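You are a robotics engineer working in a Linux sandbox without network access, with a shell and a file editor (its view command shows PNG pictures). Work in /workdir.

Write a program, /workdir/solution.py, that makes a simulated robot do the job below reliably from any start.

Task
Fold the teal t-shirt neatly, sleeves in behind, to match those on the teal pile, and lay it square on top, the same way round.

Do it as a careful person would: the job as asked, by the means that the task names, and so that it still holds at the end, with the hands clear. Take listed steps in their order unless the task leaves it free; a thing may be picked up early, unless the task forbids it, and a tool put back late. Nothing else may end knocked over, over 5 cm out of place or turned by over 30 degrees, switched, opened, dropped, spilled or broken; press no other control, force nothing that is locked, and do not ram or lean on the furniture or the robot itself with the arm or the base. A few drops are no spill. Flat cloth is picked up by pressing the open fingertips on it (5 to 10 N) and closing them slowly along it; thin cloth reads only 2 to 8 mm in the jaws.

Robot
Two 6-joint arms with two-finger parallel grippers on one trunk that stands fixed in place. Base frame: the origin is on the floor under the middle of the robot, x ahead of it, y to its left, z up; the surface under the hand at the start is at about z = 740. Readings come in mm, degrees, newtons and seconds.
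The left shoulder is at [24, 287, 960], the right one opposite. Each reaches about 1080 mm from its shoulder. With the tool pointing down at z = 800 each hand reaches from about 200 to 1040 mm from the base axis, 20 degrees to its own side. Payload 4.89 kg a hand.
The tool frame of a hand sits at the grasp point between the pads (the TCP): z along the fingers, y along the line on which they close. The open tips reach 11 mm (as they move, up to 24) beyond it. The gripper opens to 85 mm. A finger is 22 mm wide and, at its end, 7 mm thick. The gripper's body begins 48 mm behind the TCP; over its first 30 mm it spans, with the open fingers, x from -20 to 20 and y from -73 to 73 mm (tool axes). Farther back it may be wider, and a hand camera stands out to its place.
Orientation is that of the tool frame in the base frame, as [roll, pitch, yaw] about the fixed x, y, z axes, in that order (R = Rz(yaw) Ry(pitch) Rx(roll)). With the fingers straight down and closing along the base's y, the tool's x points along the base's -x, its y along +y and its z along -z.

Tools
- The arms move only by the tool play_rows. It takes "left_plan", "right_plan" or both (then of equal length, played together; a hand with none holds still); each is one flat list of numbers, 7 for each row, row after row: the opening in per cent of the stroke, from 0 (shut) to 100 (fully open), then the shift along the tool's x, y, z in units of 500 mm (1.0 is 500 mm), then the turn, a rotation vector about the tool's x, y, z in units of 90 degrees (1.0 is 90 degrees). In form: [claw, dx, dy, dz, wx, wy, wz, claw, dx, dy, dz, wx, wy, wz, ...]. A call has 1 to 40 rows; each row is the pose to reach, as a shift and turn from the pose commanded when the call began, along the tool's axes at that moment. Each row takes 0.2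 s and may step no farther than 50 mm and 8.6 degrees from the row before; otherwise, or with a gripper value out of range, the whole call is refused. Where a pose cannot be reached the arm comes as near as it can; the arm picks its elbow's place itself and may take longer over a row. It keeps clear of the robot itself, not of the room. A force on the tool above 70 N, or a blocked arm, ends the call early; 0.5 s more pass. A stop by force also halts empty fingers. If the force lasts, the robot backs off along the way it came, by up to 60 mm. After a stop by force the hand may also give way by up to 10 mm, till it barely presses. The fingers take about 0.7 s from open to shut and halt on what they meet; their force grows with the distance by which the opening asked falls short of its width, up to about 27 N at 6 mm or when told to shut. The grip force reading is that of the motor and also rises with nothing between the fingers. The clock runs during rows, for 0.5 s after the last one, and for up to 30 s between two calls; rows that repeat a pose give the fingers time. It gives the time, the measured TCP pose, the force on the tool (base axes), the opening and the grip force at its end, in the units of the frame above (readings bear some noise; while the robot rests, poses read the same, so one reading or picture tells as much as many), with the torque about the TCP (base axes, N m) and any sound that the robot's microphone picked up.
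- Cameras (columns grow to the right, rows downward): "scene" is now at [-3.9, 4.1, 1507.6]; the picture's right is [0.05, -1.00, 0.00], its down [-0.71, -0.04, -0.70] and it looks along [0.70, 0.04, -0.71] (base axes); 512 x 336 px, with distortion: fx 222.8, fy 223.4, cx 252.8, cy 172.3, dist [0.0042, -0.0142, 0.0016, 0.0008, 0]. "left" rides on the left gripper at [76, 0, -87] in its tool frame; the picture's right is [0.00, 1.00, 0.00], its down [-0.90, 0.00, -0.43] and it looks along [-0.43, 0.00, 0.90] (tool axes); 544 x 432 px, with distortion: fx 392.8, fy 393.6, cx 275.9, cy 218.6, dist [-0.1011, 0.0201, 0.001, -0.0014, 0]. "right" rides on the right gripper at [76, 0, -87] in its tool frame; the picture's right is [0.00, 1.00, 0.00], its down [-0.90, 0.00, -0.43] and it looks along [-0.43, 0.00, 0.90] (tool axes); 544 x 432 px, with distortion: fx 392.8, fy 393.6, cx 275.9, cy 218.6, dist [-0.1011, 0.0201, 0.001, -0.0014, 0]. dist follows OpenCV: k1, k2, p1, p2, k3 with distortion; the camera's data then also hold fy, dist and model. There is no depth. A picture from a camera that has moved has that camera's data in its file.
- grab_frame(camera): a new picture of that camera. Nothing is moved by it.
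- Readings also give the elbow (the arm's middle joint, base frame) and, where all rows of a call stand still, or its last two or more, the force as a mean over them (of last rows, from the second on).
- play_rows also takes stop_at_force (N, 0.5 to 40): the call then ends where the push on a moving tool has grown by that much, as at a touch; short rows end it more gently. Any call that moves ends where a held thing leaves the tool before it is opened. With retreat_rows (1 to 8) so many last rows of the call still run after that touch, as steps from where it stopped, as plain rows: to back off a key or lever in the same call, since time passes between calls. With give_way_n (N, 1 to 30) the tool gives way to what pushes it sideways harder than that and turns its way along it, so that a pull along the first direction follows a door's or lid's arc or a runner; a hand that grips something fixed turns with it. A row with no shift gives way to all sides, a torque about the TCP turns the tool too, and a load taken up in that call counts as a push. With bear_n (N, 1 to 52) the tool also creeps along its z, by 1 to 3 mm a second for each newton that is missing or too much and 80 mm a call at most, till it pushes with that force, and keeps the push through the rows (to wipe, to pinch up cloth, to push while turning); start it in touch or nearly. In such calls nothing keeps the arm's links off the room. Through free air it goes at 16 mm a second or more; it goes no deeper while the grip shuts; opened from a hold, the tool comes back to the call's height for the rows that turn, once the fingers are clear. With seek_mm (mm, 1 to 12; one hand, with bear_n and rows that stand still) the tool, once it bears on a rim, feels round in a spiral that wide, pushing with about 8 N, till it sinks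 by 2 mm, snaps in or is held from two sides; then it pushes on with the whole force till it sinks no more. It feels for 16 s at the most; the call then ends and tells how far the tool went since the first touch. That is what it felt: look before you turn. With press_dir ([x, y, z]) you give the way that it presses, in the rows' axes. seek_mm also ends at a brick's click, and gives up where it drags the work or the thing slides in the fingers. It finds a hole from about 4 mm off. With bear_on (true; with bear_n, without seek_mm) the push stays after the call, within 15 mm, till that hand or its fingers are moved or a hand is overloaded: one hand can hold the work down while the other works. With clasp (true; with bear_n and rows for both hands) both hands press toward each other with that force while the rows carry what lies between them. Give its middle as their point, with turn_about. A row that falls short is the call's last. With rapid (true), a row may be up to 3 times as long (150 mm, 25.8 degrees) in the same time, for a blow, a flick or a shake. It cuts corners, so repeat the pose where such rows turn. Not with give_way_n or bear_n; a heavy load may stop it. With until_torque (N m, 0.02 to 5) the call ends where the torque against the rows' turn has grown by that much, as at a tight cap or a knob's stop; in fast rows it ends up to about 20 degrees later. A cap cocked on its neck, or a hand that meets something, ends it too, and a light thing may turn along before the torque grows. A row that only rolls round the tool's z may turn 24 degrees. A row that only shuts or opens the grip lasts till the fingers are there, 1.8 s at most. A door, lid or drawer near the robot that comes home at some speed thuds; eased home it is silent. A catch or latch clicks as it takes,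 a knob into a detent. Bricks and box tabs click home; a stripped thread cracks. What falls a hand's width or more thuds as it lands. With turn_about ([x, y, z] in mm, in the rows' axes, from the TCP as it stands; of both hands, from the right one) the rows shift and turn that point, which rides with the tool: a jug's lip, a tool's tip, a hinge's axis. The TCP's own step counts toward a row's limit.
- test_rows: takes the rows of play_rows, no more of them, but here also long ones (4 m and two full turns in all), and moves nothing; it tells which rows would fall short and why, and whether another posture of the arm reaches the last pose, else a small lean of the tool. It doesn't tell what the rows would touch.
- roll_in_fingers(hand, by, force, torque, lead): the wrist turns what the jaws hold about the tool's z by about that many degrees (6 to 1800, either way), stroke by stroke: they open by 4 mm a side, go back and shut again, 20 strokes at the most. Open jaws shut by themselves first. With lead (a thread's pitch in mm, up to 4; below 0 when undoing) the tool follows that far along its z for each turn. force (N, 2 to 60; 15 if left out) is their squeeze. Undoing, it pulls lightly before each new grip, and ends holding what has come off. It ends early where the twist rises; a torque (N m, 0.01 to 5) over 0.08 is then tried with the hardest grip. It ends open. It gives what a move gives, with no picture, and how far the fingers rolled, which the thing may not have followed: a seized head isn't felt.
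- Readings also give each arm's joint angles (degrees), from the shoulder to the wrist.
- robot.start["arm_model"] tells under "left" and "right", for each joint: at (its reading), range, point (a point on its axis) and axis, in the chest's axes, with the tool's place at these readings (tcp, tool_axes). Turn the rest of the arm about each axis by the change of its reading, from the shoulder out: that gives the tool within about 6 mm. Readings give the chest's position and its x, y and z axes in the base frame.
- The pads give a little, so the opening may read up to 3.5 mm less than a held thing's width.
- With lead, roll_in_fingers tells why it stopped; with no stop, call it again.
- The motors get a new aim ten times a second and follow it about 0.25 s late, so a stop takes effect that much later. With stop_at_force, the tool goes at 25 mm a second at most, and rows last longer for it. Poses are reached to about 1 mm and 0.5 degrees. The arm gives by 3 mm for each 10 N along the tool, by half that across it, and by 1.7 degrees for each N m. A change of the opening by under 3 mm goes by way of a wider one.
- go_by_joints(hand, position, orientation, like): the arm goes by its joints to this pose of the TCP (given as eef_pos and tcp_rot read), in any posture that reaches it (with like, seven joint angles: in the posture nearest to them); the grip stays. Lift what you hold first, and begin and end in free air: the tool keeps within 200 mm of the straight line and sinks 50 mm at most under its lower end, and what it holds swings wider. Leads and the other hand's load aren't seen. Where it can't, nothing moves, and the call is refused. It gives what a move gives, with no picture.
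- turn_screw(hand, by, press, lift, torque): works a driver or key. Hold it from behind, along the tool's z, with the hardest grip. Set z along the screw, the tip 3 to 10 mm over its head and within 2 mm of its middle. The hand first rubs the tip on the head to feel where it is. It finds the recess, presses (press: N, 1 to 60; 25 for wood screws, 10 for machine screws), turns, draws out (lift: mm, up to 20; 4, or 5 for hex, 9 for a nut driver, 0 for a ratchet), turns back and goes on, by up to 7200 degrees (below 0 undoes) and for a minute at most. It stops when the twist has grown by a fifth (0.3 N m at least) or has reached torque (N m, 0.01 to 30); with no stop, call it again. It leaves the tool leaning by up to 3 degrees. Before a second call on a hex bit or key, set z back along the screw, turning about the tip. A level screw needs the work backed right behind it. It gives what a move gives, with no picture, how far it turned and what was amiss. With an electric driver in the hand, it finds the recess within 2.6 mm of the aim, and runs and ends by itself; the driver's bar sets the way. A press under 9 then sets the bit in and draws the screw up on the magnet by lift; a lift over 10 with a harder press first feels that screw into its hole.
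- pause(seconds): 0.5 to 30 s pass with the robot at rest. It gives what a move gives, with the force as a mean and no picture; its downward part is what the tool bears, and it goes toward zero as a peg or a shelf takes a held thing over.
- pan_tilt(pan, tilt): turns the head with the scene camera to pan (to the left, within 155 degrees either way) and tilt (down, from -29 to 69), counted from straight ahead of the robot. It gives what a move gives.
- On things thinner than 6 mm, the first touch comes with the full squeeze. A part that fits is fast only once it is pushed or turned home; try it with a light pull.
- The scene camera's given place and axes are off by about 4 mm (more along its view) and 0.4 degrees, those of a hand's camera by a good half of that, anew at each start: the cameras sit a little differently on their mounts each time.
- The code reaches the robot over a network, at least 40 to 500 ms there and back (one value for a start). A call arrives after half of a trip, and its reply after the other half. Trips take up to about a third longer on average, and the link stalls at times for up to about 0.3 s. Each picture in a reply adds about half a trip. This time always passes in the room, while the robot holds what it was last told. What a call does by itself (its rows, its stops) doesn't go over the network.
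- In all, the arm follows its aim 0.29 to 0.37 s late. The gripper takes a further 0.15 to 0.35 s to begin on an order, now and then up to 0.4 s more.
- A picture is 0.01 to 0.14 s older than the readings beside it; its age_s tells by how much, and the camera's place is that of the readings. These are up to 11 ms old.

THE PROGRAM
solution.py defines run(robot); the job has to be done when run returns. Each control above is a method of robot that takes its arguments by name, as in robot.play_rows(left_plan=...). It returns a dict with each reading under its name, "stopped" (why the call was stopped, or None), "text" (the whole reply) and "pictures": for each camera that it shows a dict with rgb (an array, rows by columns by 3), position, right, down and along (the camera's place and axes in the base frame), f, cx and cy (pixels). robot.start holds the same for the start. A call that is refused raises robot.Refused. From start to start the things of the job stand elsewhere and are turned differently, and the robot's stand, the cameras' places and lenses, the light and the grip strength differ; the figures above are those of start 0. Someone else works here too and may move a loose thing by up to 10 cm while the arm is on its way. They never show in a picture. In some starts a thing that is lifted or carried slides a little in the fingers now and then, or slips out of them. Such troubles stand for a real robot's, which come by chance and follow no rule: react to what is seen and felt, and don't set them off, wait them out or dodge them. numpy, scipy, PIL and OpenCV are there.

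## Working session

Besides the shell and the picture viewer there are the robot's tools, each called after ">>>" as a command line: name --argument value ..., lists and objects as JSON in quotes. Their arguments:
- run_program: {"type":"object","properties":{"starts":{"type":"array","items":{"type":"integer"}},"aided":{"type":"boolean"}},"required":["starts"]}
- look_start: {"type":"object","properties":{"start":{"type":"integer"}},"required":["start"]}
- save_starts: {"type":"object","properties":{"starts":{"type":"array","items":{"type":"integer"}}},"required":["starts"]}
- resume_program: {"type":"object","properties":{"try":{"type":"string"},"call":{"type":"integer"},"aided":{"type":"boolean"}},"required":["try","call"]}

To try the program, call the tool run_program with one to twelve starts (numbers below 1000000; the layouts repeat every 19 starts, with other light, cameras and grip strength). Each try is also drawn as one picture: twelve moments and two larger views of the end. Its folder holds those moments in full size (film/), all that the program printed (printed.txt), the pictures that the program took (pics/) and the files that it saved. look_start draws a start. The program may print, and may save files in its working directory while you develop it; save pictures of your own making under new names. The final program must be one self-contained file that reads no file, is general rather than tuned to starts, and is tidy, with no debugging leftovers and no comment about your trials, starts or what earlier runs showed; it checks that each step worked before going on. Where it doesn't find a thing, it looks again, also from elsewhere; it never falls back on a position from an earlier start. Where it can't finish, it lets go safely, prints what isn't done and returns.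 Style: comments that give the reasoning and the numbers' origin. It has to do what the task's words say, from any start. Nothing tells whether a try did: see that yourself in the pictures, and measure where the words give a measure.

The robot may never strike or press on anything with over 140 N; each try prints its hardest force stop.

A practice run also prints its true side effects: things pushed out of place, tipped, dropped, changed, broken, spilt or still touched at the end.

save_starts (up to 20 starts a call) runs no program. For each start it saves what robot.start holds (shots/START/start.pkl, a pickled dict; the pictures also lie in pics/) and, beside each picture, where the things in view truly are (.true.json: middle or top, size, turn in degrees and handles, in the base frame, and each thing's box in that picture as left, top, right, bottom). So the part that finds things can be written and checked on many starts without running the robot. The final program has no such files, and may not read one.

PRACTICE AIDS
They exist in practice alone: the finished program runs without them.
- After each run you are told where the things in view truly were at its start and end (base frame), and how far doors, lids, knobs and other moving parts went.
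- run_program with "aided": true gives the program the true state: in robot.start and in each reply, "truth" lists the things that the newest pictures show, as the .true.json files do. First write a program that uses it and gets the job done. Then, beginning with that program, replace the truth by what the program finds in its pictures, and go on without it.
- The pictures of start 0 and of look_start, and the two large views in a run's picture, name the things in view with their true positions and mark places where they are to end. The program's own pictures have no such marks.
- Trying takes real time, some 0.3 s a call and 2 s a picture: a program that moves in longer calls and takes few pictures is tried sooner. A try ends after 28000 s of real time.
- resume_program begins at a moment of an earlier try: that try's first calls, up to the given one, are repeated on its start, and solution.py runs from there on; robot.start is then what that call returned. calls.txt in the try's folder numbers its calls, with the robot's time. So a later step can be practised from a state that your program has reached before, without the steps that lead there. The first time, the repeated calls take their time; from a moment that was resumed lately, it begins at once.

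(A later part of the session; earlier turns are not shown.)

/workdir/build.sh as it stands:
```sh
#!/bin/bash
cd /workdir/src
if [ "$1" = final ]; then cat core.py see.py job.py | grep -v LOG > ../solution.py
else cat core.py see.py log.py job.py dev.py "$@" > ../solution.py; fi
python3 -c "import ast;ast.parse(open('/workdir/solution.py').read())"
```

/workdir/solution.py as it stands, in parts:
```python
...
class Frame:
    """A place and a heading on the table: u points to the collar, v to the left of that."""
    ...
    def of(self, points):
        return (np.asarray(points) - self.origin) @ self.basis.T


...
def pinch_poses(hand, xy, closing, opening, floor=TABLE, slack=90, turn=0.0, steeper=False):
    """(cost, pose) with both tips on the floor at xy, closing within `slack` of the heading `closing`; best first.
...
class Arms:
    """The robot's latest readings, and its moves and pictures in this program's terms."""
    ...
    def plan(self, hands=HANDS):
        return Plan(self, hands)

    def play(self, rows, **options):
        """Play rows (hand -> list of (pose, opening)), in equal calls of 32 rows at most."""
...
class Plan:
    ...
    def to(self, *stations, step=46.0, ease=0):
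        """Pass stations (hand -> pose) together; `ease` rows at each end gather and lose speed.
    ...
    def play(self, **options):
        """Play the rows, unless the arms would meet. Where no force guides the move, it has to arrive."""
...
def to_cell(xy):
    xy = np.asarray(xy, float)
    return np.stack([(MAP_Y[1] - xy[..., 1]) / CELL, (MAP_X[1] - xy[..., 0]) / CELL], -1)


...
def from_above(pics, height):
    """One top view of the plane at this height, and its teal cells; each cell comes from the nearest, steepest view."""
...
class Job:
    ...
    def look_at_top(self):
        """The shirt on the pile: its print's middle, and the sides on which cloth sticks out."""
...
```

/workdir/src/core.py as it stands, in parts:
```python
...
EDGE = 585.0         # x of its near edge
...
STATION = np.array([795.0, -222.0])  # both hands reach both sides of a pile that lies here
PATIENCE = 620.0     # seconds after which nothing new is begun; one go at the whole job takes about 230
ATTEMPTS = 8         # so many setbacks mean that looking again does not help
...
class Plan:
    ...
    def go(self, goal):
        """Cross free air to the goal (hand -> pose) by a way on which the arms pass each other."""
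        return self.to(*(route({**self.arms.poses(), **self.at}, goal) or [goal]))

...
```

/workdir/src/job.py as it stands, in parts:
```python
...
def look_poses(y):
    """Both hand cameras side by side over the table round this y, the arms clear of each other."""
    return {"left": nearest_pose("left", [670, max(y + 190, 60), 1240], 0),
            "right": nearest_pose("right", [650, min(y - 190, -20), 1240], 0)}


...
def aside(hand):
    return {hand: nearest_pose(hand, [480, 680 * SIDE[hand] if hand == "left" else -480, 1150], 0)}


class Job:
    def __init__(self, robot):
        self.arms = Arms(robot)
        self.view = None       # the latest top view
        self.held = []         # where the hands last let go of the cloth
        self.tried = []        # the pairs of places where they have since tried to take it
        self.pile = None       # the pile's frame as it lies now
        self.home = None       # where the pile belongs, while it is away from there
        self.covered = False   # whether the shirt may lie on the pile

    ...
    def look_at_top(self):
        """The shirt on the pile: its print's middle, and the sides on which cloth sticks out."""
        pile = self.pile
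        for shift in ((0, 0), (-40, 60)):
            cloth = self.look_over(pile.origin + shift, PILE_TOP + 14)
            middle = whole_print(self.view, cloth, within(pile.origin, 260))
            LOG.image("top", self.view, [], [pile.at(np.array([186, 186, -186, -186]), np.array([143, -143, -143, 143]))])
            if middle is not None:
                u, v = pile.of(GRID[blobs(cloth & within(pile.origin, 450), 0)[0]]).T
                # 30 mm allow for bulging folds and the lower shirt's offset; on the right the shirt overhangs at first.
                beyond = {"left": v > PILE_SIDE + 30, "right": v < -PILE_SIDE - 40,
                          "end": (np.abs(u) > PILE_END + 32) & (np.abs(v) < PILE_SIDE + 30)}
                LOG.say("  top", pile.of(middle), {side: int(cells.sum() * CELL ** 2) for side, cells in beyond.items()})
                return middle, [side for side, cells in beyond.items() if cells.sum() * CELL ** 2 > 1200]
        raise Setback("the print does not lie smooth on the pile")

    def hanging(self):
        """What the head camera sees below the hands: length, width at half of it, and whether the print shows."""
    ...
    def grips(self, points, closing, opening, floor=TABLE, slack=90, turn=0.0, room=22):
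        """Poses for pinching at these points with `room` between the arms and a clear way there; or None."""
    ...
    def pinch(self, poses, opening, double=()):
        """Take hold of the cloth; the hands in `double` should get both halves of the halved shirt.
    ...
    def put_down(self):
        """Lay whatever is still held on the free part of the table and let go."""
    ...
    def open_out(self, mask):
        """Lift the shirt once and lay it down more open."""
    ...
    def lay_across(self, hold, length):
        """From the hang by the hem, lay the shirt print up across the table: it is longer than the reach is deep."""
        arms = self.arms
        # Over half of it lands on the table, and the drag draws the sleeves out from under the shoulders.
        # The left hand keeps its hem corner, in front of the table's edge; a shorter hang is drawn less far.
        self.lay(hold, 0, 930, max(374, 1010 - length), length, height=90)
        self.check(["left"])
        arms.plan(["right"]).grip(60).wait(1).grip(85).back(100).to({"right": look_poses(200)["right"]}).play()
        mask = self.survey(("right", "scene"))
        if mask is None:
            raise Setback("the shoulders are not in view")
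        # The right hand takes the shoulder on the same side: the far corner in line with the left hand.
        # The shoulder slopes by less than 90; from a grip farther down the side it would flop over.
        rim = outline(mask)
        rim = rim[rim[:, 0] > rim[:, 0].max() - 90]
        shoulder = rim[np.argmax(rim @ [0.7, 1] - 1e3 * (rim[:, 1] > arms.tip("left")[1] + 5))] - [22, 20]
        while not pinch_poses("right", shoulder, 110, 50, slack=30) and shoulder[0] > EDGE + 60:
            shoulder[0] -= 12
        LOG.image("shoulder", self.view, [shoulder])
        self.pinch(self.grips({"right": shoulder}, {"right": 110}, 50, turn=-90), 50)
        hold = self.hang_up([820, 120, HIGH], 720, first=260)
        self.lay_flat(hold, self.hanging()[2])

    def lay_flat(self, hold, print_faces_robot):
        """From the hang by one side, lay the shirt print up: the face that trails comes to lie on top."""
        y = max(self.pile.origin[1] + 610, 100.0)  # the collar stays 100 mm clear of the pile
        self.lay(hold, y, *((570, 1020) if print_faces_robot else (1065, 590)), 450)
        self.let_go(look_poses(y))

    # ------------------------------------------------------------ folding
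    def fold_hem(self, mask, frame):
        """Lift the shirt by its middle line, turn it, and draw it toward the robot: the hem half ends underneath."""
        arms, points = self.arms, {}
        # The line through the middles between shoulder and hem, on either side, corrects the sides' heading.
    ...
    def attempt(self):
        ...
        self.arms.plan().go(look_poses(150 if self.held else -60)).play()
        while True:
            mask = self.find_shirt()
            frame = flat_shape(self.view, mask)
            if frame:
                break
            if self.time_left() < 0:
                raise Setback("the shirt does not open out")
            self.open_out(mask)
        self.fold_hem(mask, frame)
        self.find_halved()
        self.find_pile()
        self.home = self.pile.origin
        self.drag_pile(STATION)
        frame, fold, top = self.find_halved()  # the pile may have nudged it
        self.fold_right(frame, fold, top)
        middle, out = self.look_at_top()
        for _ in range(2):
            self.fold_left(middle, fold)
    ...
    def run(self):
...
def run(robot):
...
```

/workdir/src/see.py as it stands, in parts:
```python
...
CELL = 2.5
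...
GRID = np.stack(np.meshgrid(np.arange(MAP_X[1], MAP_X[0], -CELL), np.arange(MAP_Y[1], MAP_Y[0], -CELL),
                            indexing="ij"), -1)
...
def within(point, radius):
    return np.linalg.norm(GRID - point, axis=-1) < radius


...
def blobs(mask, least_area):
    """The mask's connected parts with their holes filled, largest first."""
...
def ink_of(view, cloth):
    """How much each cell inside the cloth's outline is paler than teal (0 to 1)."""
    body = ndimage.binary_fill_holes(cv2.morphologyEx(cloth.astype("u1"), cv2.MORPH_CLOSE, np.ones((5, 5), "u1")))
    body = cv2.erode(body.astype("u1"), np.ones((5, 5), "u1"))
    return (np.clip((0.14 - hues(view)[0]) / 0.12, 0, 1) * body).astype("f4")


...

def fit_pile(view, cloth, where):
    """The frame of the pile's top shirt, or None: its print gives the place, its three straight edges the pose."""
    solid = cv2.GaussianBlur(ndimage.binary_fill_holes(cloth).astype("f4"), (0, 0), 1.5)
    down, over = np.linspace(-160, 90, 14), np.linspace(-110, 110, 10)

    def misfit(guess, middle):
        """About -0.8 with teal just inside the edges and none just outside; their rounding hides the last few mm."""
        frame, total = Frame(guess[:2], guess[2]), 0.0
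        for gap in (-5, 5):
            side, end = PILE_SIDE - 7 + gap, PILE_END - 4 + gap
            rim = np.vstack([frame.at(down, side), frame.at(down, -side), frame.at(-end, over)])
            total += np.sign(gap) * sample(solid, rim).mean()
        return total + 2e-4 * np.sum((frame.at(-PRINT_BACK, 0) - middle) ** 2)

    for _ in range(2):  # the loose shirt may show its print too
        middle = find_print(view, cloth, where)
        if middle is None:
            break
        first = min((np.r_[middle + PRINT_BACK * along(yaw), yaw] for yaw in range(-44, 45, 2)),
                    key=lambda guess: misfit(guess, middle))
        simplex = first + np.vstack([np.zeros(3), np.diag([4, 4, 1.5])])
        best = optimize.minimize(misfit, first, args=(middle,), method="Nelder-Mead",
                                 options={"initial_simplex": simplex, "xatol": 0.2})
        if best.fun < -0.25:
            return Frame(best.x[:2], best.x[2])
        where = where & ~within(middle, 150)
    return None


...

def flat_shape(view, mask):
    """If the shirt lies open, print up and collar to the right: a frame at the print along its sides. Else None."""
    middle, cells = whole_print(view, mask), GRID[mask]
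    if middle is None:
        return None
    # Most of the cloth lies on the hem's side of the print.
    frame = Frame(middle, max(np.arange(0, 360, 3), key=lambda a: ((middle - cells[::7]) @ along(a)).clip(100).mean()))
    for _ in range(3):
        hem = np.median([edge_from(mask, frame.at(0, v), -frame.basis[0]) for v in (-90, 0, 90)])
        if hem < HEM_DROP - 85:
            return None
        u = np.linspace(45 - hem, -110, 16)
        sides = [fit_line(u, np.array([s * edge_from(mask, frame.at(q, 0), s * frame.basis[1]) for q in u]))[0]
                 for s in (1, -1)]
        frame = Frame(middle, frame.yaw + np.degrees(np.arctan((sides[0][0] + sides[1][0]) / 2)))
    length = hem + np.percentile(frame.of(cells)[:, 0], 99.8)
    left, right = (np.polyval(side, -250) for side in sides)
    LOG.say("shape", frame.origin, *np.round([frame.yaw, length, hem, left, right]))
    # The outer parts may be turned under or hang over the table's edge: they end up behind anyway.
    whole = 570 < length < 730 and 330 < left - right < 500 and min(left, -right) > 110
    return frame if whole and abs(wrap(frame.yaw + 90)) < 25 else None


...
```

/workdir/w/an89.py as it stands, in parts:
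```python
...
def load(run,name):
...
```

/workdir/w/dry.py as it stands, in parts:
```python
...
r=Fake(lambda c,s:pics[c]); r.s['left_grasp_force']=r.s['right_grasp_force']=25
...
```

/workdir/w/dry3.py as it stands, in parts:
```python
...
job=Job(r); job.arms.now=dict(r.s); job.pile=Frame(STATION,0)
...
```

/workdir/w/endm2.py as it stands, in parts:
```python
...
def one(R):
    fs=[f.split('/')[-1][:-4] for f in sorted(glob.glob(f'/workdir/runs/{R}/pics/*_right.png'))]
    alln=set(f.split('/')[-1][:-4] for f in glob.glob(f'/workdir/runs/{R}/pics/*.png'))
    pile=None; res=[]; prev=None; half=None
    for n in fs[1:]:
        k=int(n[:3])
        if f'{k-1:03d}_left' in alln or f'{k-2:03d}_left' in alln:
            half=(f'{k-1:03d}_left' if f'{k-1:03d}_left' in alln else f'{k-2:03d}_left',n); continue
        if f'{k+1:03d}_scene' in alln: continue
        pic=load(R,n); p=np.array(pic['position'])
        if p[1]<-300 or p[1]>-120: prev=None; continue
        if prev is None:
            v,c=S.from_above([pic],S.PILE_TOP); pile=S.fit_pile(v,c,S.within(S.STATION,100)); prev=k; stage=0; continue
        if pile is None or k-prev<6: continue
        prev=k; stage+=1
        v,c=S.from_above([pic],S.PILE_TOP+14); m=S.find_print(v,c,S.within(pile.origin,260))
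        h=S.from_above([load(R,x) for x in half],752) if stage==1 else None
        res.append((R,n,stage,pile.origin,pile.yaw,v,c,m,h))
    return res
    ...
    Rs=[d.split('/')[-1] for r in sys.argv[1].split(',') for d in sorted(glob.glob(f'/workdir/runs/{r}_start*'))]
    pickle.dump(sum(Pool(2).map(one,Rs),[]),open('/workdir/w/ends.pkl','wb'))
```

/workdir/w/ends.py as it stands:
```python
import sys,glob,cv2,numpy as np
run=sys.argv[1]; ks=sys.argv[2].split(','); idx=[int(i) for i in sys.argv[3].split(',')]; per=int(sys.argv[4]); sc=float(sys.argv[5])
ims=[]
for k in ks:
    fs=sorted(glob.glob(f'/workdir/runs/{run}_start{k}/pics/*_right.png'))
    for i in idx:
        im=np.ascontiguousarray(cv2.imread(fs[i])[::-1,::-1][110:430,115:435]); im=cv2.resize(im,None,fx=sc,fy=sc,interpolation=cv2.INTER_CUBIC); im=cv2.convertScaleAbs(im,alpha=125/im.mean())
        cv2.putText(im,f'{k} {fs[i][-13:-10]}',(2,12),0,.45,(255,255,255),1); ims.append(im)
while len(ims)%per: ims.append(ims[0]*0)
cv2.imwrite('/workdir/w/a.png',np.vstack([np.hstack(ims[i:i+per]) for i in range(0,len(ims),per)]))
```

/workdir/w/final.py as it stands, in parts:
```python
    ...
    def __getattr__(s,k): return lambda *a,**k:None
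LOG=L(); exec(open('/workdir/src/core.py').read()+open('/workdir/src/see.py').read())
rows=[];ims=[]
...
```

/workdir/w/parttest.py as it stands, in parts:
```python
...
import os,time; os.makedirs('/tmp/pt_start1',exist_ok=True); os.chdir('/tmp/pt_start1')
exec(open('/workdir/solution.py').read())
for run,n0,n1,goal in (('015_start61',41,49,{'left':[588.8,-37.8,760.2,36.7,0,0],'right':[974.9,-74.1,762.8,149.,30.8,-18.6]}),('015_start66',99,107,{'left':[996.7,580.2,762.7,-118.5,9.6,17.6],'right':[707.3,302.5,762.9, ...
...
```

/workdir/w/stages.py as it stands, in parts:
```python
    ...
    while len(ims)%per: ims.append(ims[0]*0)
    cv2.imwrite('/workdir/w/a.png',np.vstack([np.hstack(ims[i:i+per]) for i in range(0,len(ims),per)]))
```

View /workdir/w/s1.png

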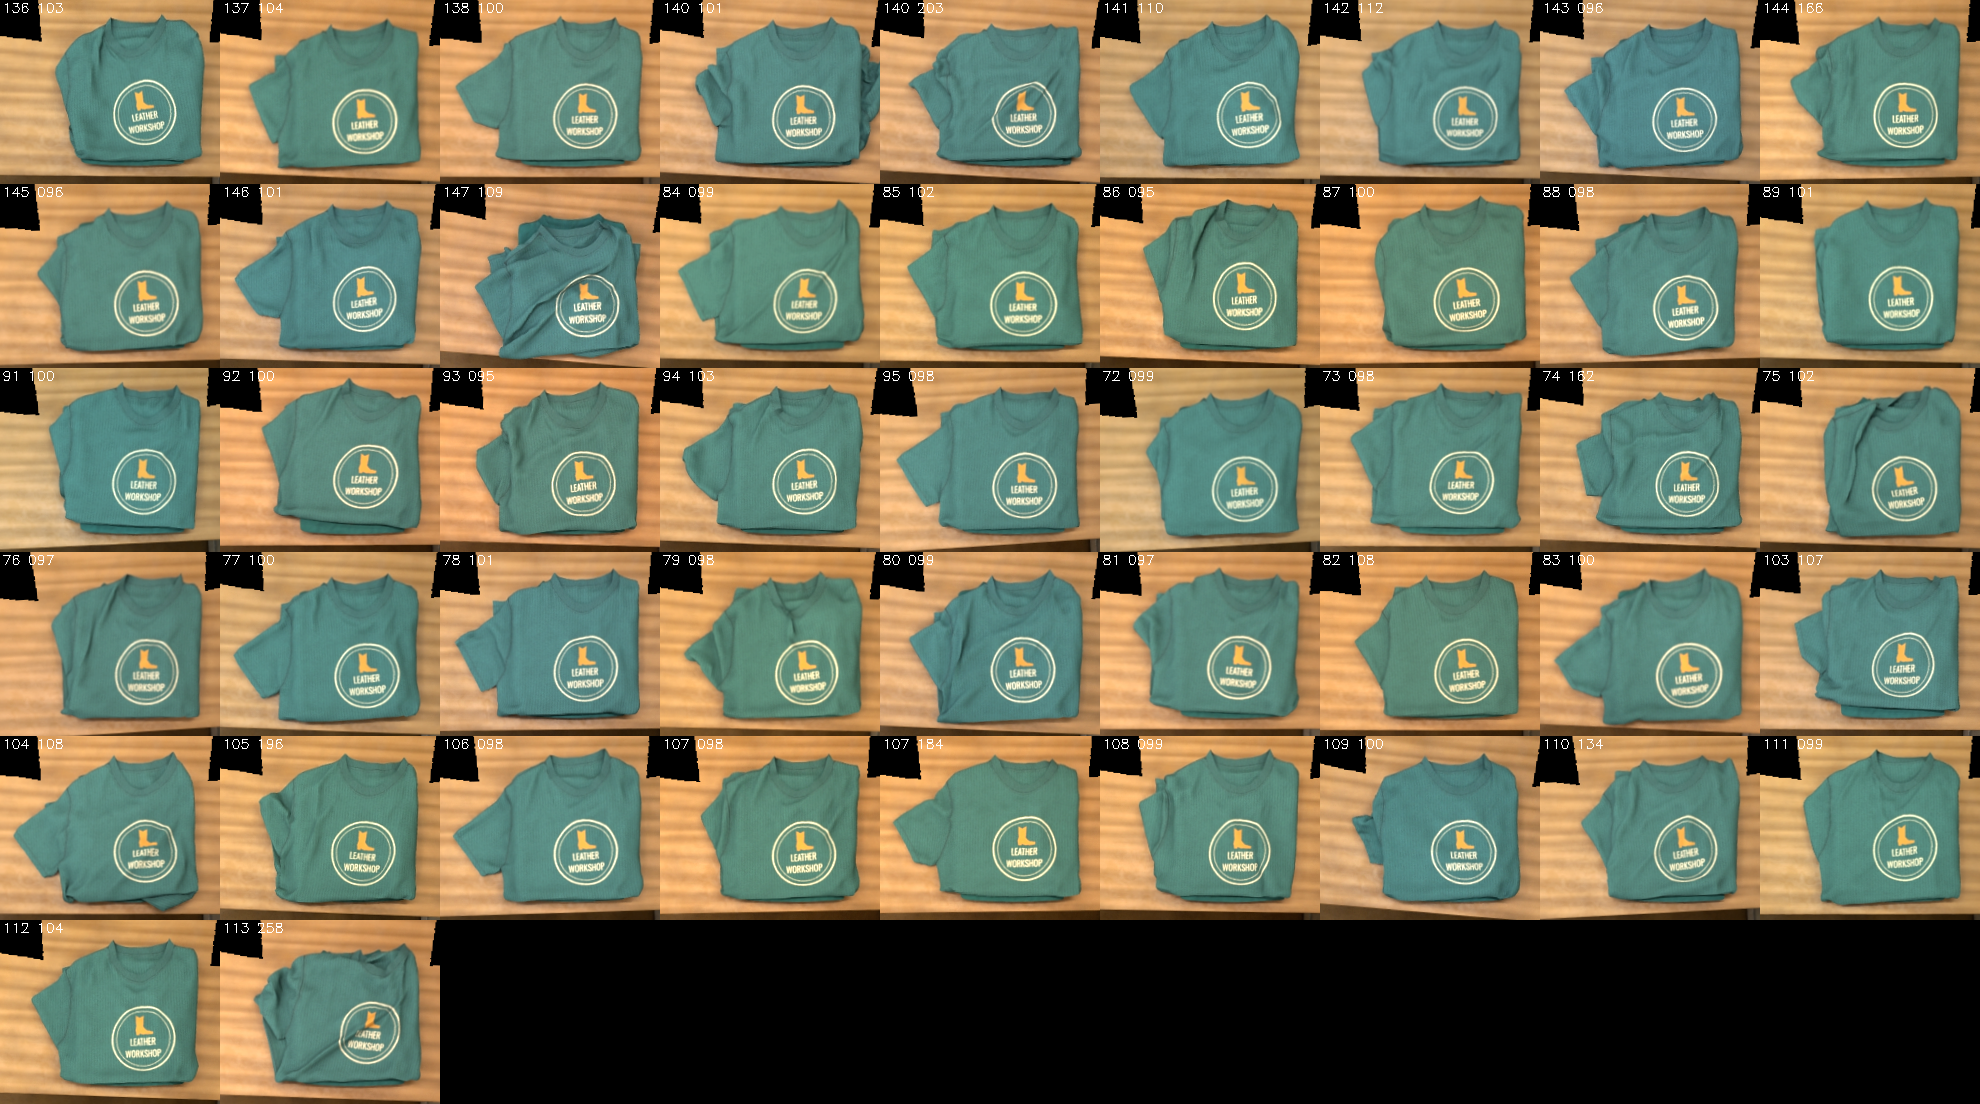

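View /workdir/w/s2.png

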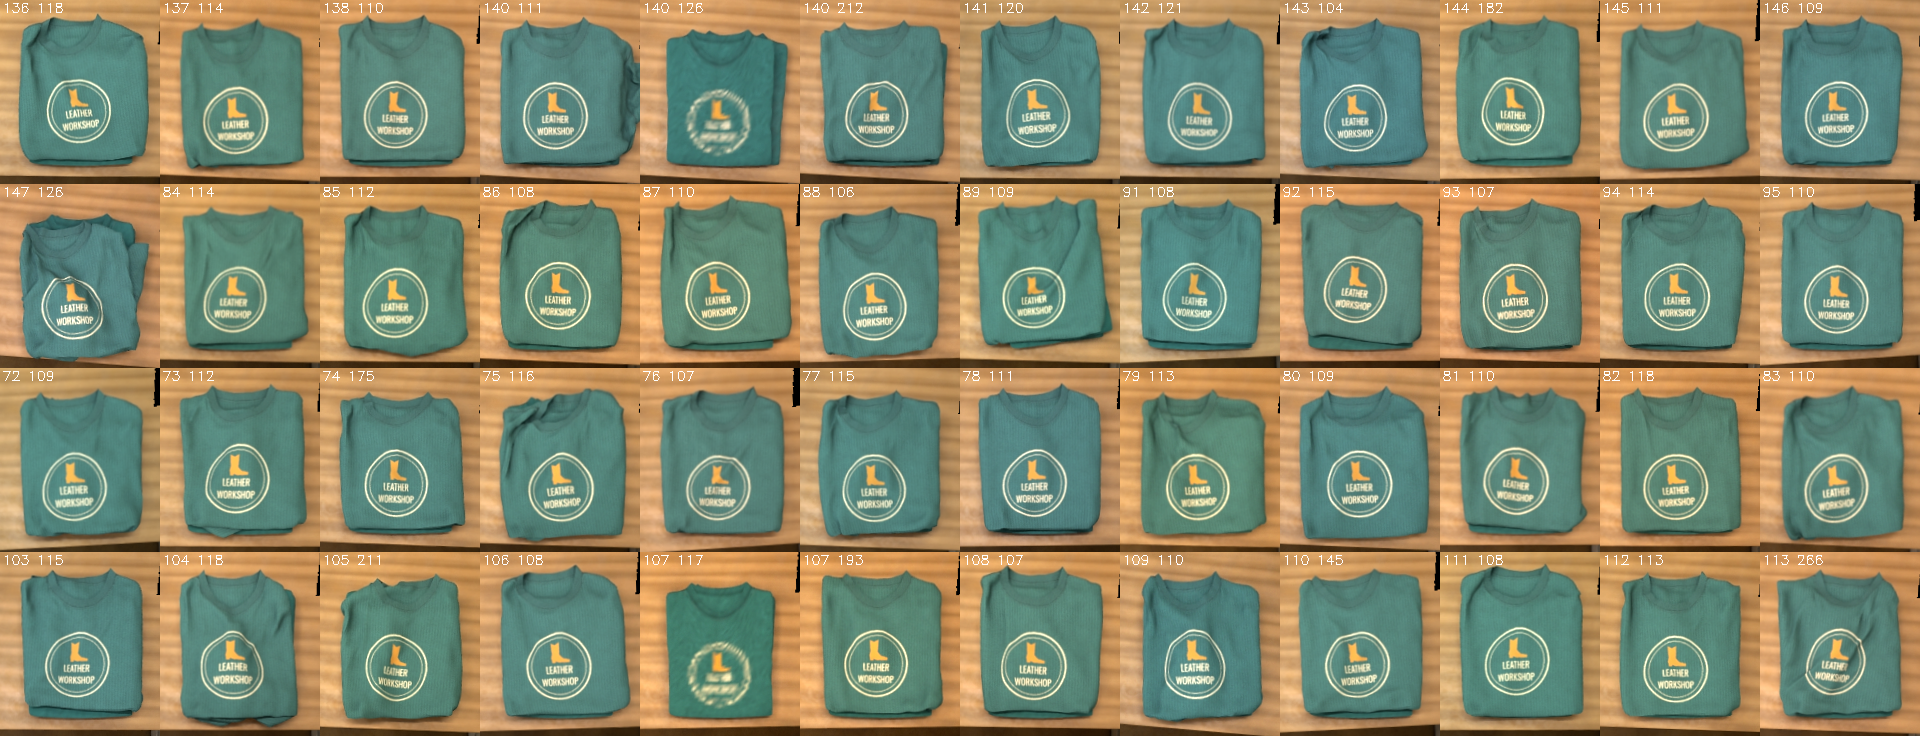

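```bash
cd /workdir; python3 - <<'E'
p='src/see.py'; s=open(p).read()
s=s.replace('''def fit_pile(view, cloth, where):''','''def shadows(view, mask):
    """The cells well inside the mask that are 15 per cent darker than the cloth round them: pleats and loose edges."""
    green = np.ascontiguousarray(view[..., 1])
    darker = cv2.GaussianBlur(green.astype("f4"), (0, 0), 1) < 0.85 * (cv2.medianBlur(green, 21) + 1.0)
    return darker & (cv2.erode(mask.astype("u1"), np.ones((9, 9), "u1")) > 0)


def fit_pile(view, cloth, where):''')
s=s.replace('''def flat_shape(view, mask):''','''def shoulder_on_top(view, mask):
    """A place on the upper shoulder of a shirt that lies collar to the right, rolled round its long axis.

    The shoulder is 190 from the print, on the side where more cloth shows; without a print, take the far one.
    """
    cells, inked = GRID[mask], GRID[ink_of(view, mask) > 0.5]
    low, high = np.percentile(cells[:, 0], [10, 90])
    x = high
    if len(inked) * CELL ** 2 > 400:
        middle = np.median(inked[:, 0])
        x = np.clip(middle + 190 * np.sign(cells[:, 0].mean() - middle), low, high)
    return np.array([x, cells[np.abs(cells[:, 0] - x) < 5, 1].min() + 55])


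def flat_shape(view, mask):''')
open(p,'w').write(s)
p='src/job.py'; s=open(p).read()
s=s.replace('''        self.pile = None       # the pile's frame as it lies now
''','''        self.rounds = 0        # how often in a row the shirt was laid across the table without coming flat
        self.pile = None       # the pile's frame as it lies now
''')
s=s.replace('''"""The shirt on the pile: its print's middle, and the sides on which cloth sticks out."""''','''"""The shirt on the pile: its print's middle, and the sides on which cloth sticks out or is rumpled."""''')
s=s.replace('''                u, v = pile.of(GRID[blobs(cloth & within(pile.origin, 450), 0)[0]]).T
''','''                shirt = blobs(cloth & within(pile.origin, 450), 0)[0]
                u, v = pile.of(GRID[shirt]).T
''')
s=s.replace('''                return middle, [side for side, cells in beyond.items() if cells.sum() * CELL ** 2 > 1200]
''','''                out = [side for side, cells in beyond.items() if cells.sum() * CELL ** 2 > 1200]
                # A clean right fold leaves that shoulder smooth; 300 is the shadow of a pleat a few cm long.
                creased = (shadows(self.view, shirt) & ~within(middle, 98))[shirt] & (u > 0) & (v < -90)
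                return middle, out + ["right"] if creased.sum() * CELL ** 2 > 300 else out
''')
s=s.replace('''        self.lay_flat(hold, self.hanging()[2])

''','''        self.lay_flat(hold, self.hanging()[2])
        self.rounds += 1

    def unroll(self, mask):
        """Hang the shirt from one shoulder: a rolled body turns back, and a true hem corner becomes its far end."""
        self.rounds = 0
        point = shoulder_on_top(self.view, mask)
        self.arms.plan(["right"]).to(aside("right")).play()
        self.pinch(self.grips({"left": point}, {"left": 60}, 50), 50)
        self.put_down()

''')
s=s.replace('''            self.open_out(mask)
        self.fold_hem(mask, frame)
''','''            if self.rounds < 2:
                self.open_out(mask)
            else:  # the hem's folds are not its side seams, and each grip on them keeps it so
                self.unroll(mask)
        self.rounds = 0
        self.fold_hem(mask, frame)
''')
open(p,'w').write(s)
E
./build.sh final; awk 'length>120' solution.py; cat w/dry3.py; for d in 020_start127 020_start135 014_start50 013_start40; do tail -1 runs/$d/log.txt; done; grep -n grab_frame runs/021_start139/calls.txt | awk '{print $2}' | cut -d. -f1 | uniq | tr '\n' ' '; echo; grep -n grab_frame runs/021_start140/calls.txt | awk '{print $2}' | cut -d. -f1 | uniq | tr '\n' ' '
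```

```text
# the final build on the stand-in, with the fallback in free_hands and take_off exercised
import sys
src=open('/workdir/w/dry.py').read().replace("t=time.time(); run(r); print('cpu',round(time.time()-t,1))","")
class _L:
    calls=0
    def say(s,*a): pass
LOG=_L(); exec(src); run(r); print('t',r.s['time'])
job=Job(r); job.arms.now=dict(r.s); job.pile=Frame(STATION,0)
def no(): raise Setback('x')
job.put_down=no; job.free_hands(); print(job.arms.poses())
[49 t=130 r=1453] RESULT False
[46 t=123 r=1341] RESULT False
[86 t=206 r=3394] end
[95 t=232 r=6095] end
3 5 6 23 34 53 65 86 97 115 125 145 156 176 186 207 217 218 235 246 264 275 292 304 325 335 352 365 385 395 412 424 444 455 480 492 512 522 541 554 555 575 585 602 615 635 647 665 677 
4 7 8 28 40 41 60 71 72 92 105 124 136 137 167 168 172 189 192 193 222 247 253 254 287 303 306 307 328 339 340 359 370 371 390 403 404 434 435 439 456 458 459 495 519 521 538 540 
```

```bash
cd /workdir; cat > w/unr.py <<'E'
import sys; sys.path.insert(0,'/workdir/w')
from an89 import load,glob,cv2,np
import importlib.util,pickle
spec=importlib.util.spec_from_file_location('N','/workdir/solution.py'); S=importlib.util.module_from_spec(spec); spec.loader.exec_module(S)
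ims=[]
for R,ns in (('021_start139',[140,161,182,205,226,247,268]),('018_start114',[114,139,162,183,204,225,248])):
    names=[f.split('/')[-1][:-4] for f in sorted(glob.glob(f'/workdir/runs/{R}/pics/*.png'))]
    for n in ns:
        i=names.index(f'{n:03d}_left'); v,c=S.from_above([load(R,m) for m in names[i:i+2]],748)
        m=S.blobs(c&(S.GRID[...,0]>570)&(S.GRID[...,1]>-330),25000)[0]; p=S.shoulder_on_top(v,m)
        print(R,n,p.round(),len(S.pinch_poses('left',p,60,50)))
        v=np.ascontiguousarray(v[:,:,::-1]); cv2.circle(v,tuple(S.to_cell(p).astype(int).tolist()),5,(0,0,255),2)
        a=S.to_cell([1150,450]).astype(int); b=S.to_cell([520,-300]).astype(int); ims.append(cv2.convertScaleAbs(v[a[1]:b[1],a[0]:b[0]],alpha=1.3))
cv2.imwrite('/workdir/w/a.png',np.vstack([np.hstack(ims[:7]),np.hstack(ims[7:])]))
# end check on the saved views
class J(S.Job):
    def __init__(s): pass
    def look_over(s,xy,h): return s.c
for R,n,stage,o,yaw,v,c,m,h in pickle.load(open('/workdir/w/ends.pkl','rb')):
    if stage>1:
        j=J(); j.pile=S.Frame(o,yaw); j.view=v; j.c=c
        try: out=j.look_at_top()[1]
        except S.Setback as e: out=str(e)
        if out: print(R,n,out)
E
python3 w/unr.py
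```

```text
021_start139 140 [ 848. -115.] 12
021_start139 161 [998. -95.] 0
021_start139 182 [ 910. -140.] 11
021_start139 205 [ 905. -148.] 11
021_start139 226 [ 920. -135.] 10
021_start139 247 [ 928. -128.] 10
021_start139 268 [ 880. -115.] 12
018_start114 114 [ 940. -115.] 8
018_start114 139 [ 950. -115.] 4
018_start114 162 [ 940. -112.] 8
018_start114 183 [ 938. -115.] 9
018_start114 204 [ 972. -122.] 0
018_start114 225 [ 948. -115.] 5
018_start114 248 [ 965. -128.] 0
021_start140 111_right ['right', 'right']
021_start140 126_right ['right']
021_start147 126_right ['right']
017_start89 109_right ['right']
018_start104 118_right ['right']
```

View /workdir/w/a.png

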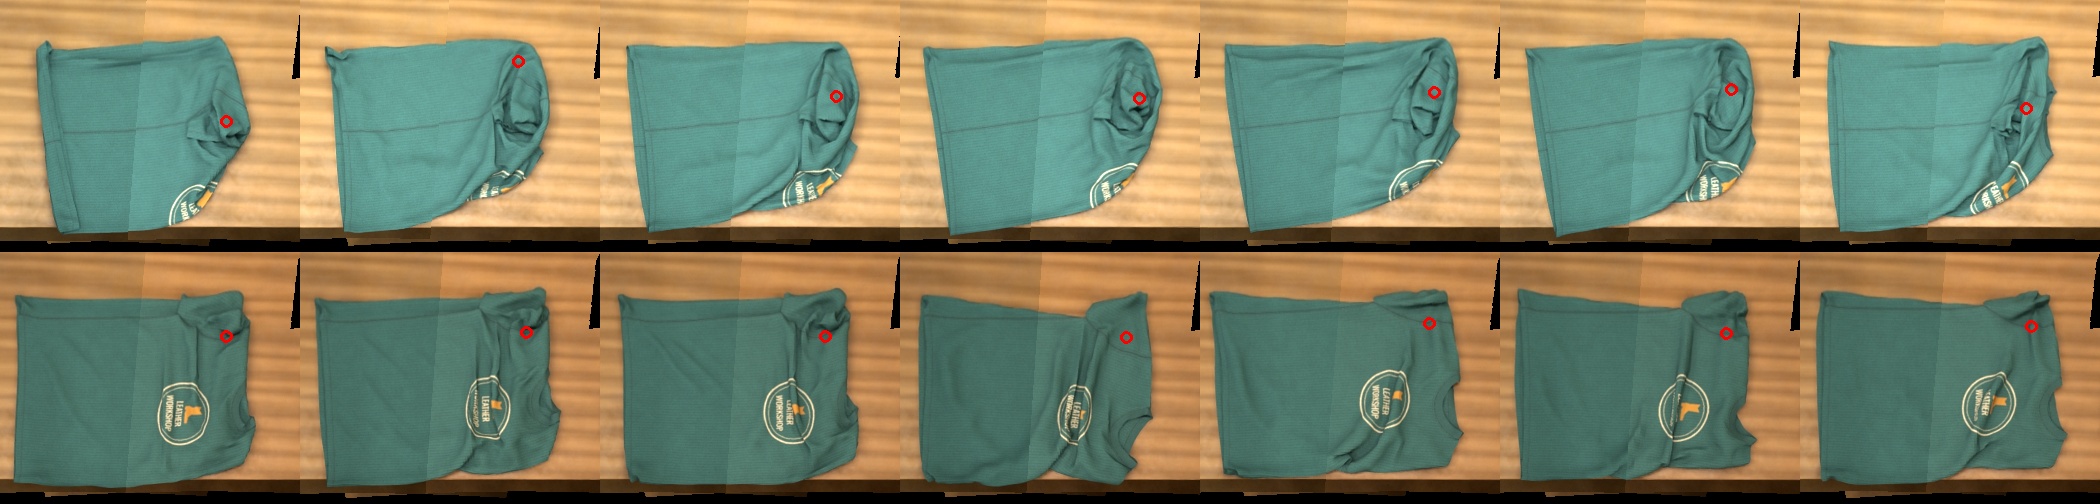

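```bash
cd /workdir; python3 - <<'E'
p='src/see.py'; s=open(p).read()
s=s.replace("    if len(inked) * CELL ** 2 > 400:\n","    if len(inked) * CELL ** 2 > 120:  # more than specks\n")
open(p,'w').write(s)
p='src/job.py'; s=open(p).read()
s=s.replace('''        point = shoulder_on_top(self.view, mask)
''','''        point = shoulder_on_top(self.view, mask)
        while len(pinch_poses("left", point, 60, 50)) < 4 and point[0] > EDGE + 60:  # well within reach
            point[0] -= 12
''')
open(p,'w').write(s)
p='src/core.py'; s=open(p).read()
s=s.replace("PATIENCE = 620.0     # seconds after which nothing new is begun; one go at the whole job takes about 230","PATIENCE = 900.0     # seconds after which nothing new is begun: room for three goes at the whole job")
open(p,'w').write(s)
E
./build.sh final; awk 'length>120' solution.py; python3 w/unr.py; cat > w/dry4.py <<'E'
import sys
src=open('/workdir/w/dry.py').read().replace("t=time.time(); run(r); print('cpu',round(time.time()-t,1))","")
class _L:
    calls=0
    def say(s,*a): pass
LOG=_L(); exec(src)
sys.path.insert(0,'/workdir/w'); from an89 import load as _load
import glob
for R,n in (('021_start139',161),('021_start139',140),('018_start114',204)):
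    names=[f.split('/')[-1][:-4] for f in sorted(glob.glob(f'/workdir/runs/{R}/pics/*.png'))]
    i=names.index(f'{n:03d}_left'); v,c=from_above([_load(R,m) for m in names[i:i+2]],748)
    m=blobs(c&(GRID[...,0]>570)&(GRID[...,1]>-330),25000)[0]
    job=Job(r); job.arms.now=dict(r.s); job.pile=Frame(np.array([820.,-480]),0); job.arms.plan().go(look_poses(120)).play(); job.view=v
    t0=r.s['time']; job.unroll(m); print(R,n,'ok',round(r.s['time']-t0),job.held)
E
python3 w/dry4.py 0 2>&1 | tail; python3 w/dry3.py 0 2>&1 | tail -3; cp solution.py w/sol_022.py; mkdir -p old/v022; cp src/{core,see,job}.py old/v022/
```

```text
021_start139 140 [ 848. -115.] 12
021_start139 161 [ 910. -112.] 12
021_start139 182 [ 910. -140.] 11
021_start139 205 [ 905. -148.] 11
021_start139 226 [ 920. -135.] 10
021_start139 247 [ 928. -128.] 10
021_start139 268 [ 880. -115.] 12
018_start114 114 [ 940. -115.] 8
018_start114 139 [ 950. -115.] 4
018_start114 162 [ 940. -112.] 8
018_start114 183 [ 938. -115.] 9
018_start114 204 [ 972. -122.] 0
018_start114 225 [ 948. -115.] 5
018_start114 248 [ 965. -128.] 0
021_start140 111_right ['right', 'right']
021_start140 126_right ['right']
021_start147 126_right ['right']
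017_start89 109_right ['right']
018_start104 118_right ['right']
021_start139 161 ok 30 [array([780., 400.])]
021_start139 140 ok 30 [array([780., 400.])]
018_start114 204 ok 30 [array([780., 400.])]
{'left': array([6.70000000e+02, 2.40000000e+02, 1.32000000e+03, 0.00000000e+00,
       1.05233784e-37, 8.59299058e-22]), 'right': array([ 7.50046223e+02, -4.60365687e+02,  1.31618795e+03,  2.30926389e-14,
        5.98943405e+00, -3.55921084e-01])}
```

```bash
cd /workdir; grep -n "note(" solution.py; cat > w/guard.py <<'E'


class OutOfTime(Exception):
    """The wall clock has run out."""


whole_job, plain_note = run, Arms.note


def run(robot):
    import time
    end = time.time() + 6150

    def note(self, reply):
        if time.time() > end:
            raise OutOfTime
        return plain_note(self, reply)

    Arms.note = note
    try:
        whole_job(robot)
    except OutOfTime:
        print("Not done: cut off by the wall clock.")
E
cat w/sol_022.py w/guard.py > solution.py; python3 w/dry3.py 0 2>&1 | tail -3
```

```text
253:    def note(self, reply):
301:                reply = self.note(self.robot.play_rows(**plans, **options))
303:                self.note(self.robot.pause(seconds=0.5))
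311:        pic = dict(self.note(self.robot.grab_frame(camera=camera))["pictures"][camera])
1302:        self.arms.note(self.arms.robot.pan_tilt(pan=0, tilt=38))  # the head sees the table and what hangs over it
{'left': array([6.70000000e+02, 2.40000000e+02, 1.32000000e+03, 0.00000000e+00,
       1.05233784e-37, 8.59299058e-22]), 'right': array([ 7.50046223e+02, -4.60365687e+02,  1.31618795e+03,  2.30926389e-14,
        5.98943405e+00, -3.55921084e-01])}
```

>>> run_program --starts '[139,148,149,150,151,152,153,154,155,156,157,158]' --aided false

```text
start 139: the program ran to its end; ended at 421 s after 162 calls; force stops 0; side effects: none; picture: runs/022_start139/film.png
truly, at the start (base frame, mm): teal t-shirt middle [831.0, -27.0, 761.0], its own corners (two of the hem, then the upper outer ends) [[738.0, -186.0, 742.0], [785.0, -223.0, 742.0], [915.0, -13.0, 786.0], [785.0, -87.0, 767.0]], the middle of its top edge [791.0, 143.0, 767.0], 24% lying open; folded teal t-shirt middle [819.0, -488.0, 769.0], turned -89.0 degrees
truly, at the end (base frame, mm): teal t-shirt middle [814.0, -487.0, 793.0], its own corners (two of the hem, then the upper outer ends) [[955.0, -418.0, 783.0], [967.0, -535.0, 781.0], [902.0, -472.0, 781.0], [791.0, -476.0, 784.0]], the middle of its top edge [979.0, -437.0, 788.0], 28% lying open
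Starting over: the first fold is not neat.

start 148: the program ran to its end; ended at 253 s after 96 calls; force stops 0; side effects: none; picture: runs/022_start148/film.png
truly, at the start (base frame, mm): teal t-shirt middle [806.0, -31.0, 761.0], its own corners (two of the hem, then the upper outer ends) [[724.0, -196.0, 742.0], [774.0, -230.0, 742.0], [890.0, -12.0, 786.0], [765.0, -94.0, 767.0]], the middle of its top edge [755.0, 135.0, 767.0], 24% lying open; folded teal t-shirt middle [864.0, -470.0, 769.0], turned -93.0 degrees; folded teal t-shirt middle [881.0, -482.0, 749.0], turned -95.0 degrees
truly, at the end (base frame, mm): teal t-shirt middle [857.0, -481.0, 791.0], its own corners (two of the hem, then the upper outer ends) [[993.0, -447.0, 781.0], [980.0, -591.0, 785.0], [920.0, -480.0, 780.0], [890.0, -453.0, 784.0]], the middle of its top edge [1047.0, -467.0, 779.0], 31% lying open

start 149: the program ran to its end; ended at 242 s after 93 calls; force stops 0; side effects: none; picture: runs/022_start149/film.png
truly, at the start (base frame, mm): teal t-shirt middle [767.0, -61.0, 761.0], its own corners (two of the hem, then the upper outer ends) [[673.0, -219.0, 742.0], [720.0, -257.0, 742.0], [852.0, -48.0, 786.0], [721.0, -121.0, 767.0]], the middle of its top edge [729.0, 109.0, 767.0], 24% lying open; folded teal t-shirt middle [795.0, -537.0, 769.0], turned -90.0 degrees; folded teal t-shirt middle [813.0, -545.0, 749.0], turned -92.0 degrees
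truly, at the end (base frame, mm): teal t-shirt middle [784.0, -545.0, 793.0], its own corners (two of the hem, then the upper outer ends) [[932.0, -531.0, 781.0], [913.0, -585.0, 781.0], [859.0, -528.0, 781.0], [829.0, -493.0, 785.0]], the middle of its top edge [969.0, -512.0, 781.0], 30% lying open

start 150: the program ran to its end; ended at 249 s after 98 calls; force stops 0; side effects: none; picture: runs/022_start150/film.png
truly, at the start (base frame, mm): teal t-shirt middle [869.0, -128.0, 761.0], its own corners (two of the hem, then the upper outer ends) [[741.0, -260.0, 742.0], [778.0, -308.0, 742.0], [954.0, -135.0, 786.0], [810.0, -175.0, 767.0]], the middle of its top edge [871.0, 47.0, 767.0], 24% lying open; folded teal t-shirt middle [799.0, -585.0, 769.0], turned -88.0 degrees
truly, at the end (base frame, mm): teal t-shirt middle [783.0, -581.0, 792.0], its own corners (two of the hem, then the upper outer ends) [[915.0, -608.0, 781.0], [956.0, -644.0, 781.0], [834.0, -572.0, 785.0], [805.0, -568.0, 780.0]], the middle of its top edge [949.0, -541.0, 783.0], 29% lying open

start 151: the program ran to its end; ended at 264 s after 96 calls; force stops 0; side effects: none; picture: runs/022_start151/film.png
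truly, at the start (base frame, mm): teal t-shirt middle [863.0, -32.0, 761.0], its own corners (two of the hem, then the upper outer ends) [[751.0, -179.0, 742.0], [794.0, -222.0, 742.0], [949.0, -29.0, 786.0], [811.0, -86.0, 767.0]], the middle of its top edge [845.0, 141.0, 767.0], 24% lying open; folded teal t-shirt middle [831.0, -481.0, 769.0], turned -88.0 degrees; folded teal t-shirt middle [849.0, -487.0, 749.0], turned -91.0 degrees
truly, at the end (base frame, mm): teal t-shirt middle [820.0, -484.0, 792.0], its own corners (two of the hem, then the upper outer ends) [[943.0, -455.0, 781.0], [934.0, -571.0, 785.0], [855.0, -462.0, 785.0], [880.0, -462.0, 780.0]], the middle of its top edge [1009.0, -462.0, 781.0], 30% lying open

start 152: the program ran to its end; ended at 323 s after 115 calls; force stops 0; side effects: none; picture: runs/022_start152/film.png
truly, at the start (base frame, mm): teal t-shirt middle [858.0, -53.0, 761.0], its own corners (two of the hem, then the upper outer ends) [[750.0, -203.0, 742.0], [793.0, -244.0, 742.0], [943.0, -48.0, 786.0], [806.0, -109.0, 767.0]], the middle of its top edge [834.0, 120.0, 767.0], 24% lying open; folded teal t-shirt middle [861.0, -474.0, 769.0], turned -93.0 degrees; folded teal t-shirt middle [878.0, -487.0, 749.0], turned -96.0 degrees
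truly, at the end (base frame, mm): teal t-shirt middle [849.0, -480.0, 792.0], its own corners (two of the hem, then the upper outer ends) [[1012.0, -430.0, 781.0], [949.0, -532.0, 781.0], [918.0, -484.0, 783.0], [870.0, -491.0, 798.0]], the middle of its top edge [1027.0, -453.0, 783.0], 30% lying open

start 153: the program ran to its end; ended at 460 s after 174 calls; force stops 0; side effects: tee pile was pushed out of place; shop tee is still touched; picture: runs/022_start153/film.png
truly, at the start (base frame, mm): teal t-shirt middle [810.0, -39.0, 761.0], its own corners (two of the hem, then the upper outer ends) [[691.0, -181.0, 742.0], [732.0, -225.0, 742.0], [895.0, -40.0, 786.0], [755.0, -91.0, 767.0]], the middle of its top edge [799.0, 135.0, 767.0], 24% lying open; folded teal t-shirt middle [862.0, -488.0, 769.0], turned -88.0 degrees; folded teal t-shirt middle [880.0, -494.0, 749.0], turned -91.0 degrees
truly, at the end (base frame, mm): teal t-shirt middle [776.0, 221.0, 752.0], its own corners (two of the hem, then the upper outer ends) [[912.0, 388.0, 741.0], [935.0, 32.0, 743.0], [833.0, 29.0, 745.0], [850.0, 332.0, 746.0]], the middle of its top edge [934.0, 256.0, 751.0], 39% lying open; folded teal t-shirt middle [797.0, -219.0, 769.0], turned -88.0 degrees; folded teal t-shirt middle [815.0, -225.0, 749.0], turned -91.0 degrees
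Starting over: the shirt does not lie square on the pile.
Not done: cut off by the wall clock.

start 154: the program ran to its end; ended at 235 s after 93 calls; force stops 0; side effects: none; picture: runs/022_start154/film.png
truly, at the start (base frame, mm): teal t-shirt middle [799.0, -152.0, 761.0], its own corners (two of the hem, then the upper outer ends) [[705.0, -310.0, 742.0], [752.0, -348.0, 742.0], [884.0, -139.0, 786.0], [753.0, -212.0, 767.0]], the middle of its top edge [761.0, 18.0, 767.0], 24% lying open
truly, at the end (base frame, mm): teal t-shirt middle [807.0, -612.0, 791.0], its own corners (two of the hem, then the upper outer ends) [[777.0, -492.0, 781.0], [937.0, -703.0, 789.0], [894.0, -623.0, 787.0], [855.0, -606.0, 787.0]], the middle of its top edge [996.0, -560.0, 781.0], 32% lying open

start 155: the program ran to its end; ended at 494 s after 178 calls; force stops 0; side effects: tee pile is still touched; picture: runs/022_start155/film.png
truly, at the start (base frame, mm): teal t-shirt middle [801.0, -94.0, 761.0], its own corners (two of the hem, then the upper outer ends) [[637.0, -180.0, 742.0], [658.0, -237.0, 742.0], [879.0, -128.0, 786.0], [730.0, -121.0, 767.0]], the middle of its top edge [857.0, 71.0, 767.0], 24% lying open; folded teal t-shirt middle [798.0, -526.0, 769.0], turned -89.0 degrees; folded teal t-shirt middle [816.0, -533.0, 749.0], turned -92.0 degrees
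truly, at the end (base frame, mm): teal t-shirt middle [783.0, -539.0, 792.0], its own corners (two of the hem, then the upper outer ends) [[915.0, -536.0, 781.0], [915.0, -597.0, 781.0], [875.0, -539.0, 785.0], [772.0, -535.0, 781.0]], the middle of its top edge [959.0, -472.0, 781.0], 30% lying open; folded teal t-shirt middle [800.0, -519.0, 769.0], turned -88.0 degrees; folded teal t-shirt middle [817.0, -521.0, 749.0], turned -90.0 degrees
Starting over: the print does not lie smooth on the pile.
Not done: cut off by the wall clock.

start 156: the program ran to its end; ended at 252 s after 100 calls; force stops 0; side effects: none; picture: runs/022_start156/film.png
truly, at the start (base frame, mm): teal t-shirt middle [797.0, -16.0, 761.0], its own corners (two of the hem, then the upper outer ends) [[712.0, -180.0, 742.0], [761.0, -215.0, 742.0], [881.0, 1.0, 786.0], [755.0, -79.0, 767.0]], the middle of its top edge [749.0, 151.0, 767.0], 24% lying open
truly, at the end (base frame, mm): teal t-shirt middle [875.0, -498.0, 792.0], its own corners (two of the hem, then the upper outer ends) [[991.0, -481.0, 781.0], [1009.0, -627.0, 778.0], [908.0, -490.0, 786.0], [937.0, -497.0, 784.0]], the middle of its top edge [1058.0, -473.0, 781.0], 30% lying open

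start 157: the program ran to its end; ended at 254 s after 98 calls; force stops 0; side effects: none; picture: runs/022_start157/film.png
truly, at the start (base frame, mm): teal t-shirt middle [837.0, -22.0, 761.0], its own corners (two of the hem, then the upper outer ends) [[675.0, -111.0, 742.0], [697.0, -167.0, 742.0], [916.0, -54.0, 786.0], [767.0, -50.0, 767.0]], the middle of its top edge [890.0, 144.0, 767.0], 24% lying open; folded teal t-shirt middle [799.0, -488.0, 769.0], turned -90.0 degrees; folded teal t-shirt middle [817.0, -496.0, 749.0], turned -92.0 degrees
truly, at the end (base frame, mm): teal t-shirt middle [795.0, -491.0, 793.0], its own corners (two of the hem, then the upper outer ends) [[949.0, -451.0, 781.0], [904.0, -553.0, 792.0], [884.0, -495.0, 780.0], [867.0, -364.0, 802.0]], the middle of its top edge [969.0, -454.0, 790.0], 30% lying open

start 158: the program ran to its end; ended at 448 s after 166 calls; force stops 0; side effects: shop tee is still touched; picture: runs/022_start158/film.png
truly, at the start (base frame, mm): teal t-shirt middle [831.0, -27.0, 761.0], its own corners (two of the hem, then the upper outer ends) [[738.0, -186.0, 742.0], [785.0, -223.0, 742.0], [915.0, -13.0, 786.0], [785.0, -87.0, 767.0]], the middle of its top edge [791.0, 143.0, 767.0], 24% lying open; folded teal t-shirt middle [819.0, -488.0, 769.0], turned -89.0 degrees; folded teal t-shirt middle [837.0, -496.0, 749.0], turned -92.0 degrees
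truly, at the end (base frame, mm): teal t-shirt middle [797.0, 48.0, 749.0], its own corners (two of the hem, then the upper outer ends) [[1024.0, 371.0, 741.0], [584.0, 389.0, 755.0], [664.0, -51.0, 741.0], [990.0, -100.0, 742.0]], the middle of its top edge [767.0, -178.0, 742.0], 75% lying open
Starting over: the shirt does not lie square on the pile.
Not done: cut off by the wall clock.
```

```bash
cd /workdir; cp w/sol_022.py solution.py; timeout 100 python3 w/endm2.py 022; timeout 60 python3 w/endm3.py | sed 's/^ \{60\}//' | grep -v S1; python3 w/ends.py 022 139,148,149,150,151,152,153,154,155,156,157,158 -1 6 0.95; python3 - <<'E'
import cv2,numpy as np
ims=[cv2.imread(f'/workdir/w/{n}.png') for n in ('a','s1','s2')]
W=max(i.shape[1] for i in ims)
cv2.imwrite('/workdir/w/b.png',np.vstack([np.pad(i,((0,6),(0,W-i.shape[1]),(0,0))) for i in ims]))
E
```

```text
               139 184 S2 darkR 0 0 all 2700 1006
               148 110 S2 darkR 0 0 all 1962 793
               149 108 S2 darkR 0 0 all 662 0
               150 113 S2 darkR 6 0 all 637 200
               151 112 S2 darkR 0 0 all 1568 581
               152 135 S2 darkR 0 0 all 2362 1406
               153 112 S2 darkR 443 118 all 3137 1318
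               153 127 S2 darkR 0 0 all 168 0
               154 109 S2 darkR 0 0 all 2425 1212
               155 130 S2 darkR 0 0 all 93 0
               155 210 S2 darkR 0 0 all 1606 1131
               156 117 S2 darkR 0 0 all 3087 1543
               157 115 S2 darkR 0 0 all 2681 1262
               158 123 S2 darkR 468 75 all 3150 756
               158 140 S2 darkR 0 0 all 137 0
```

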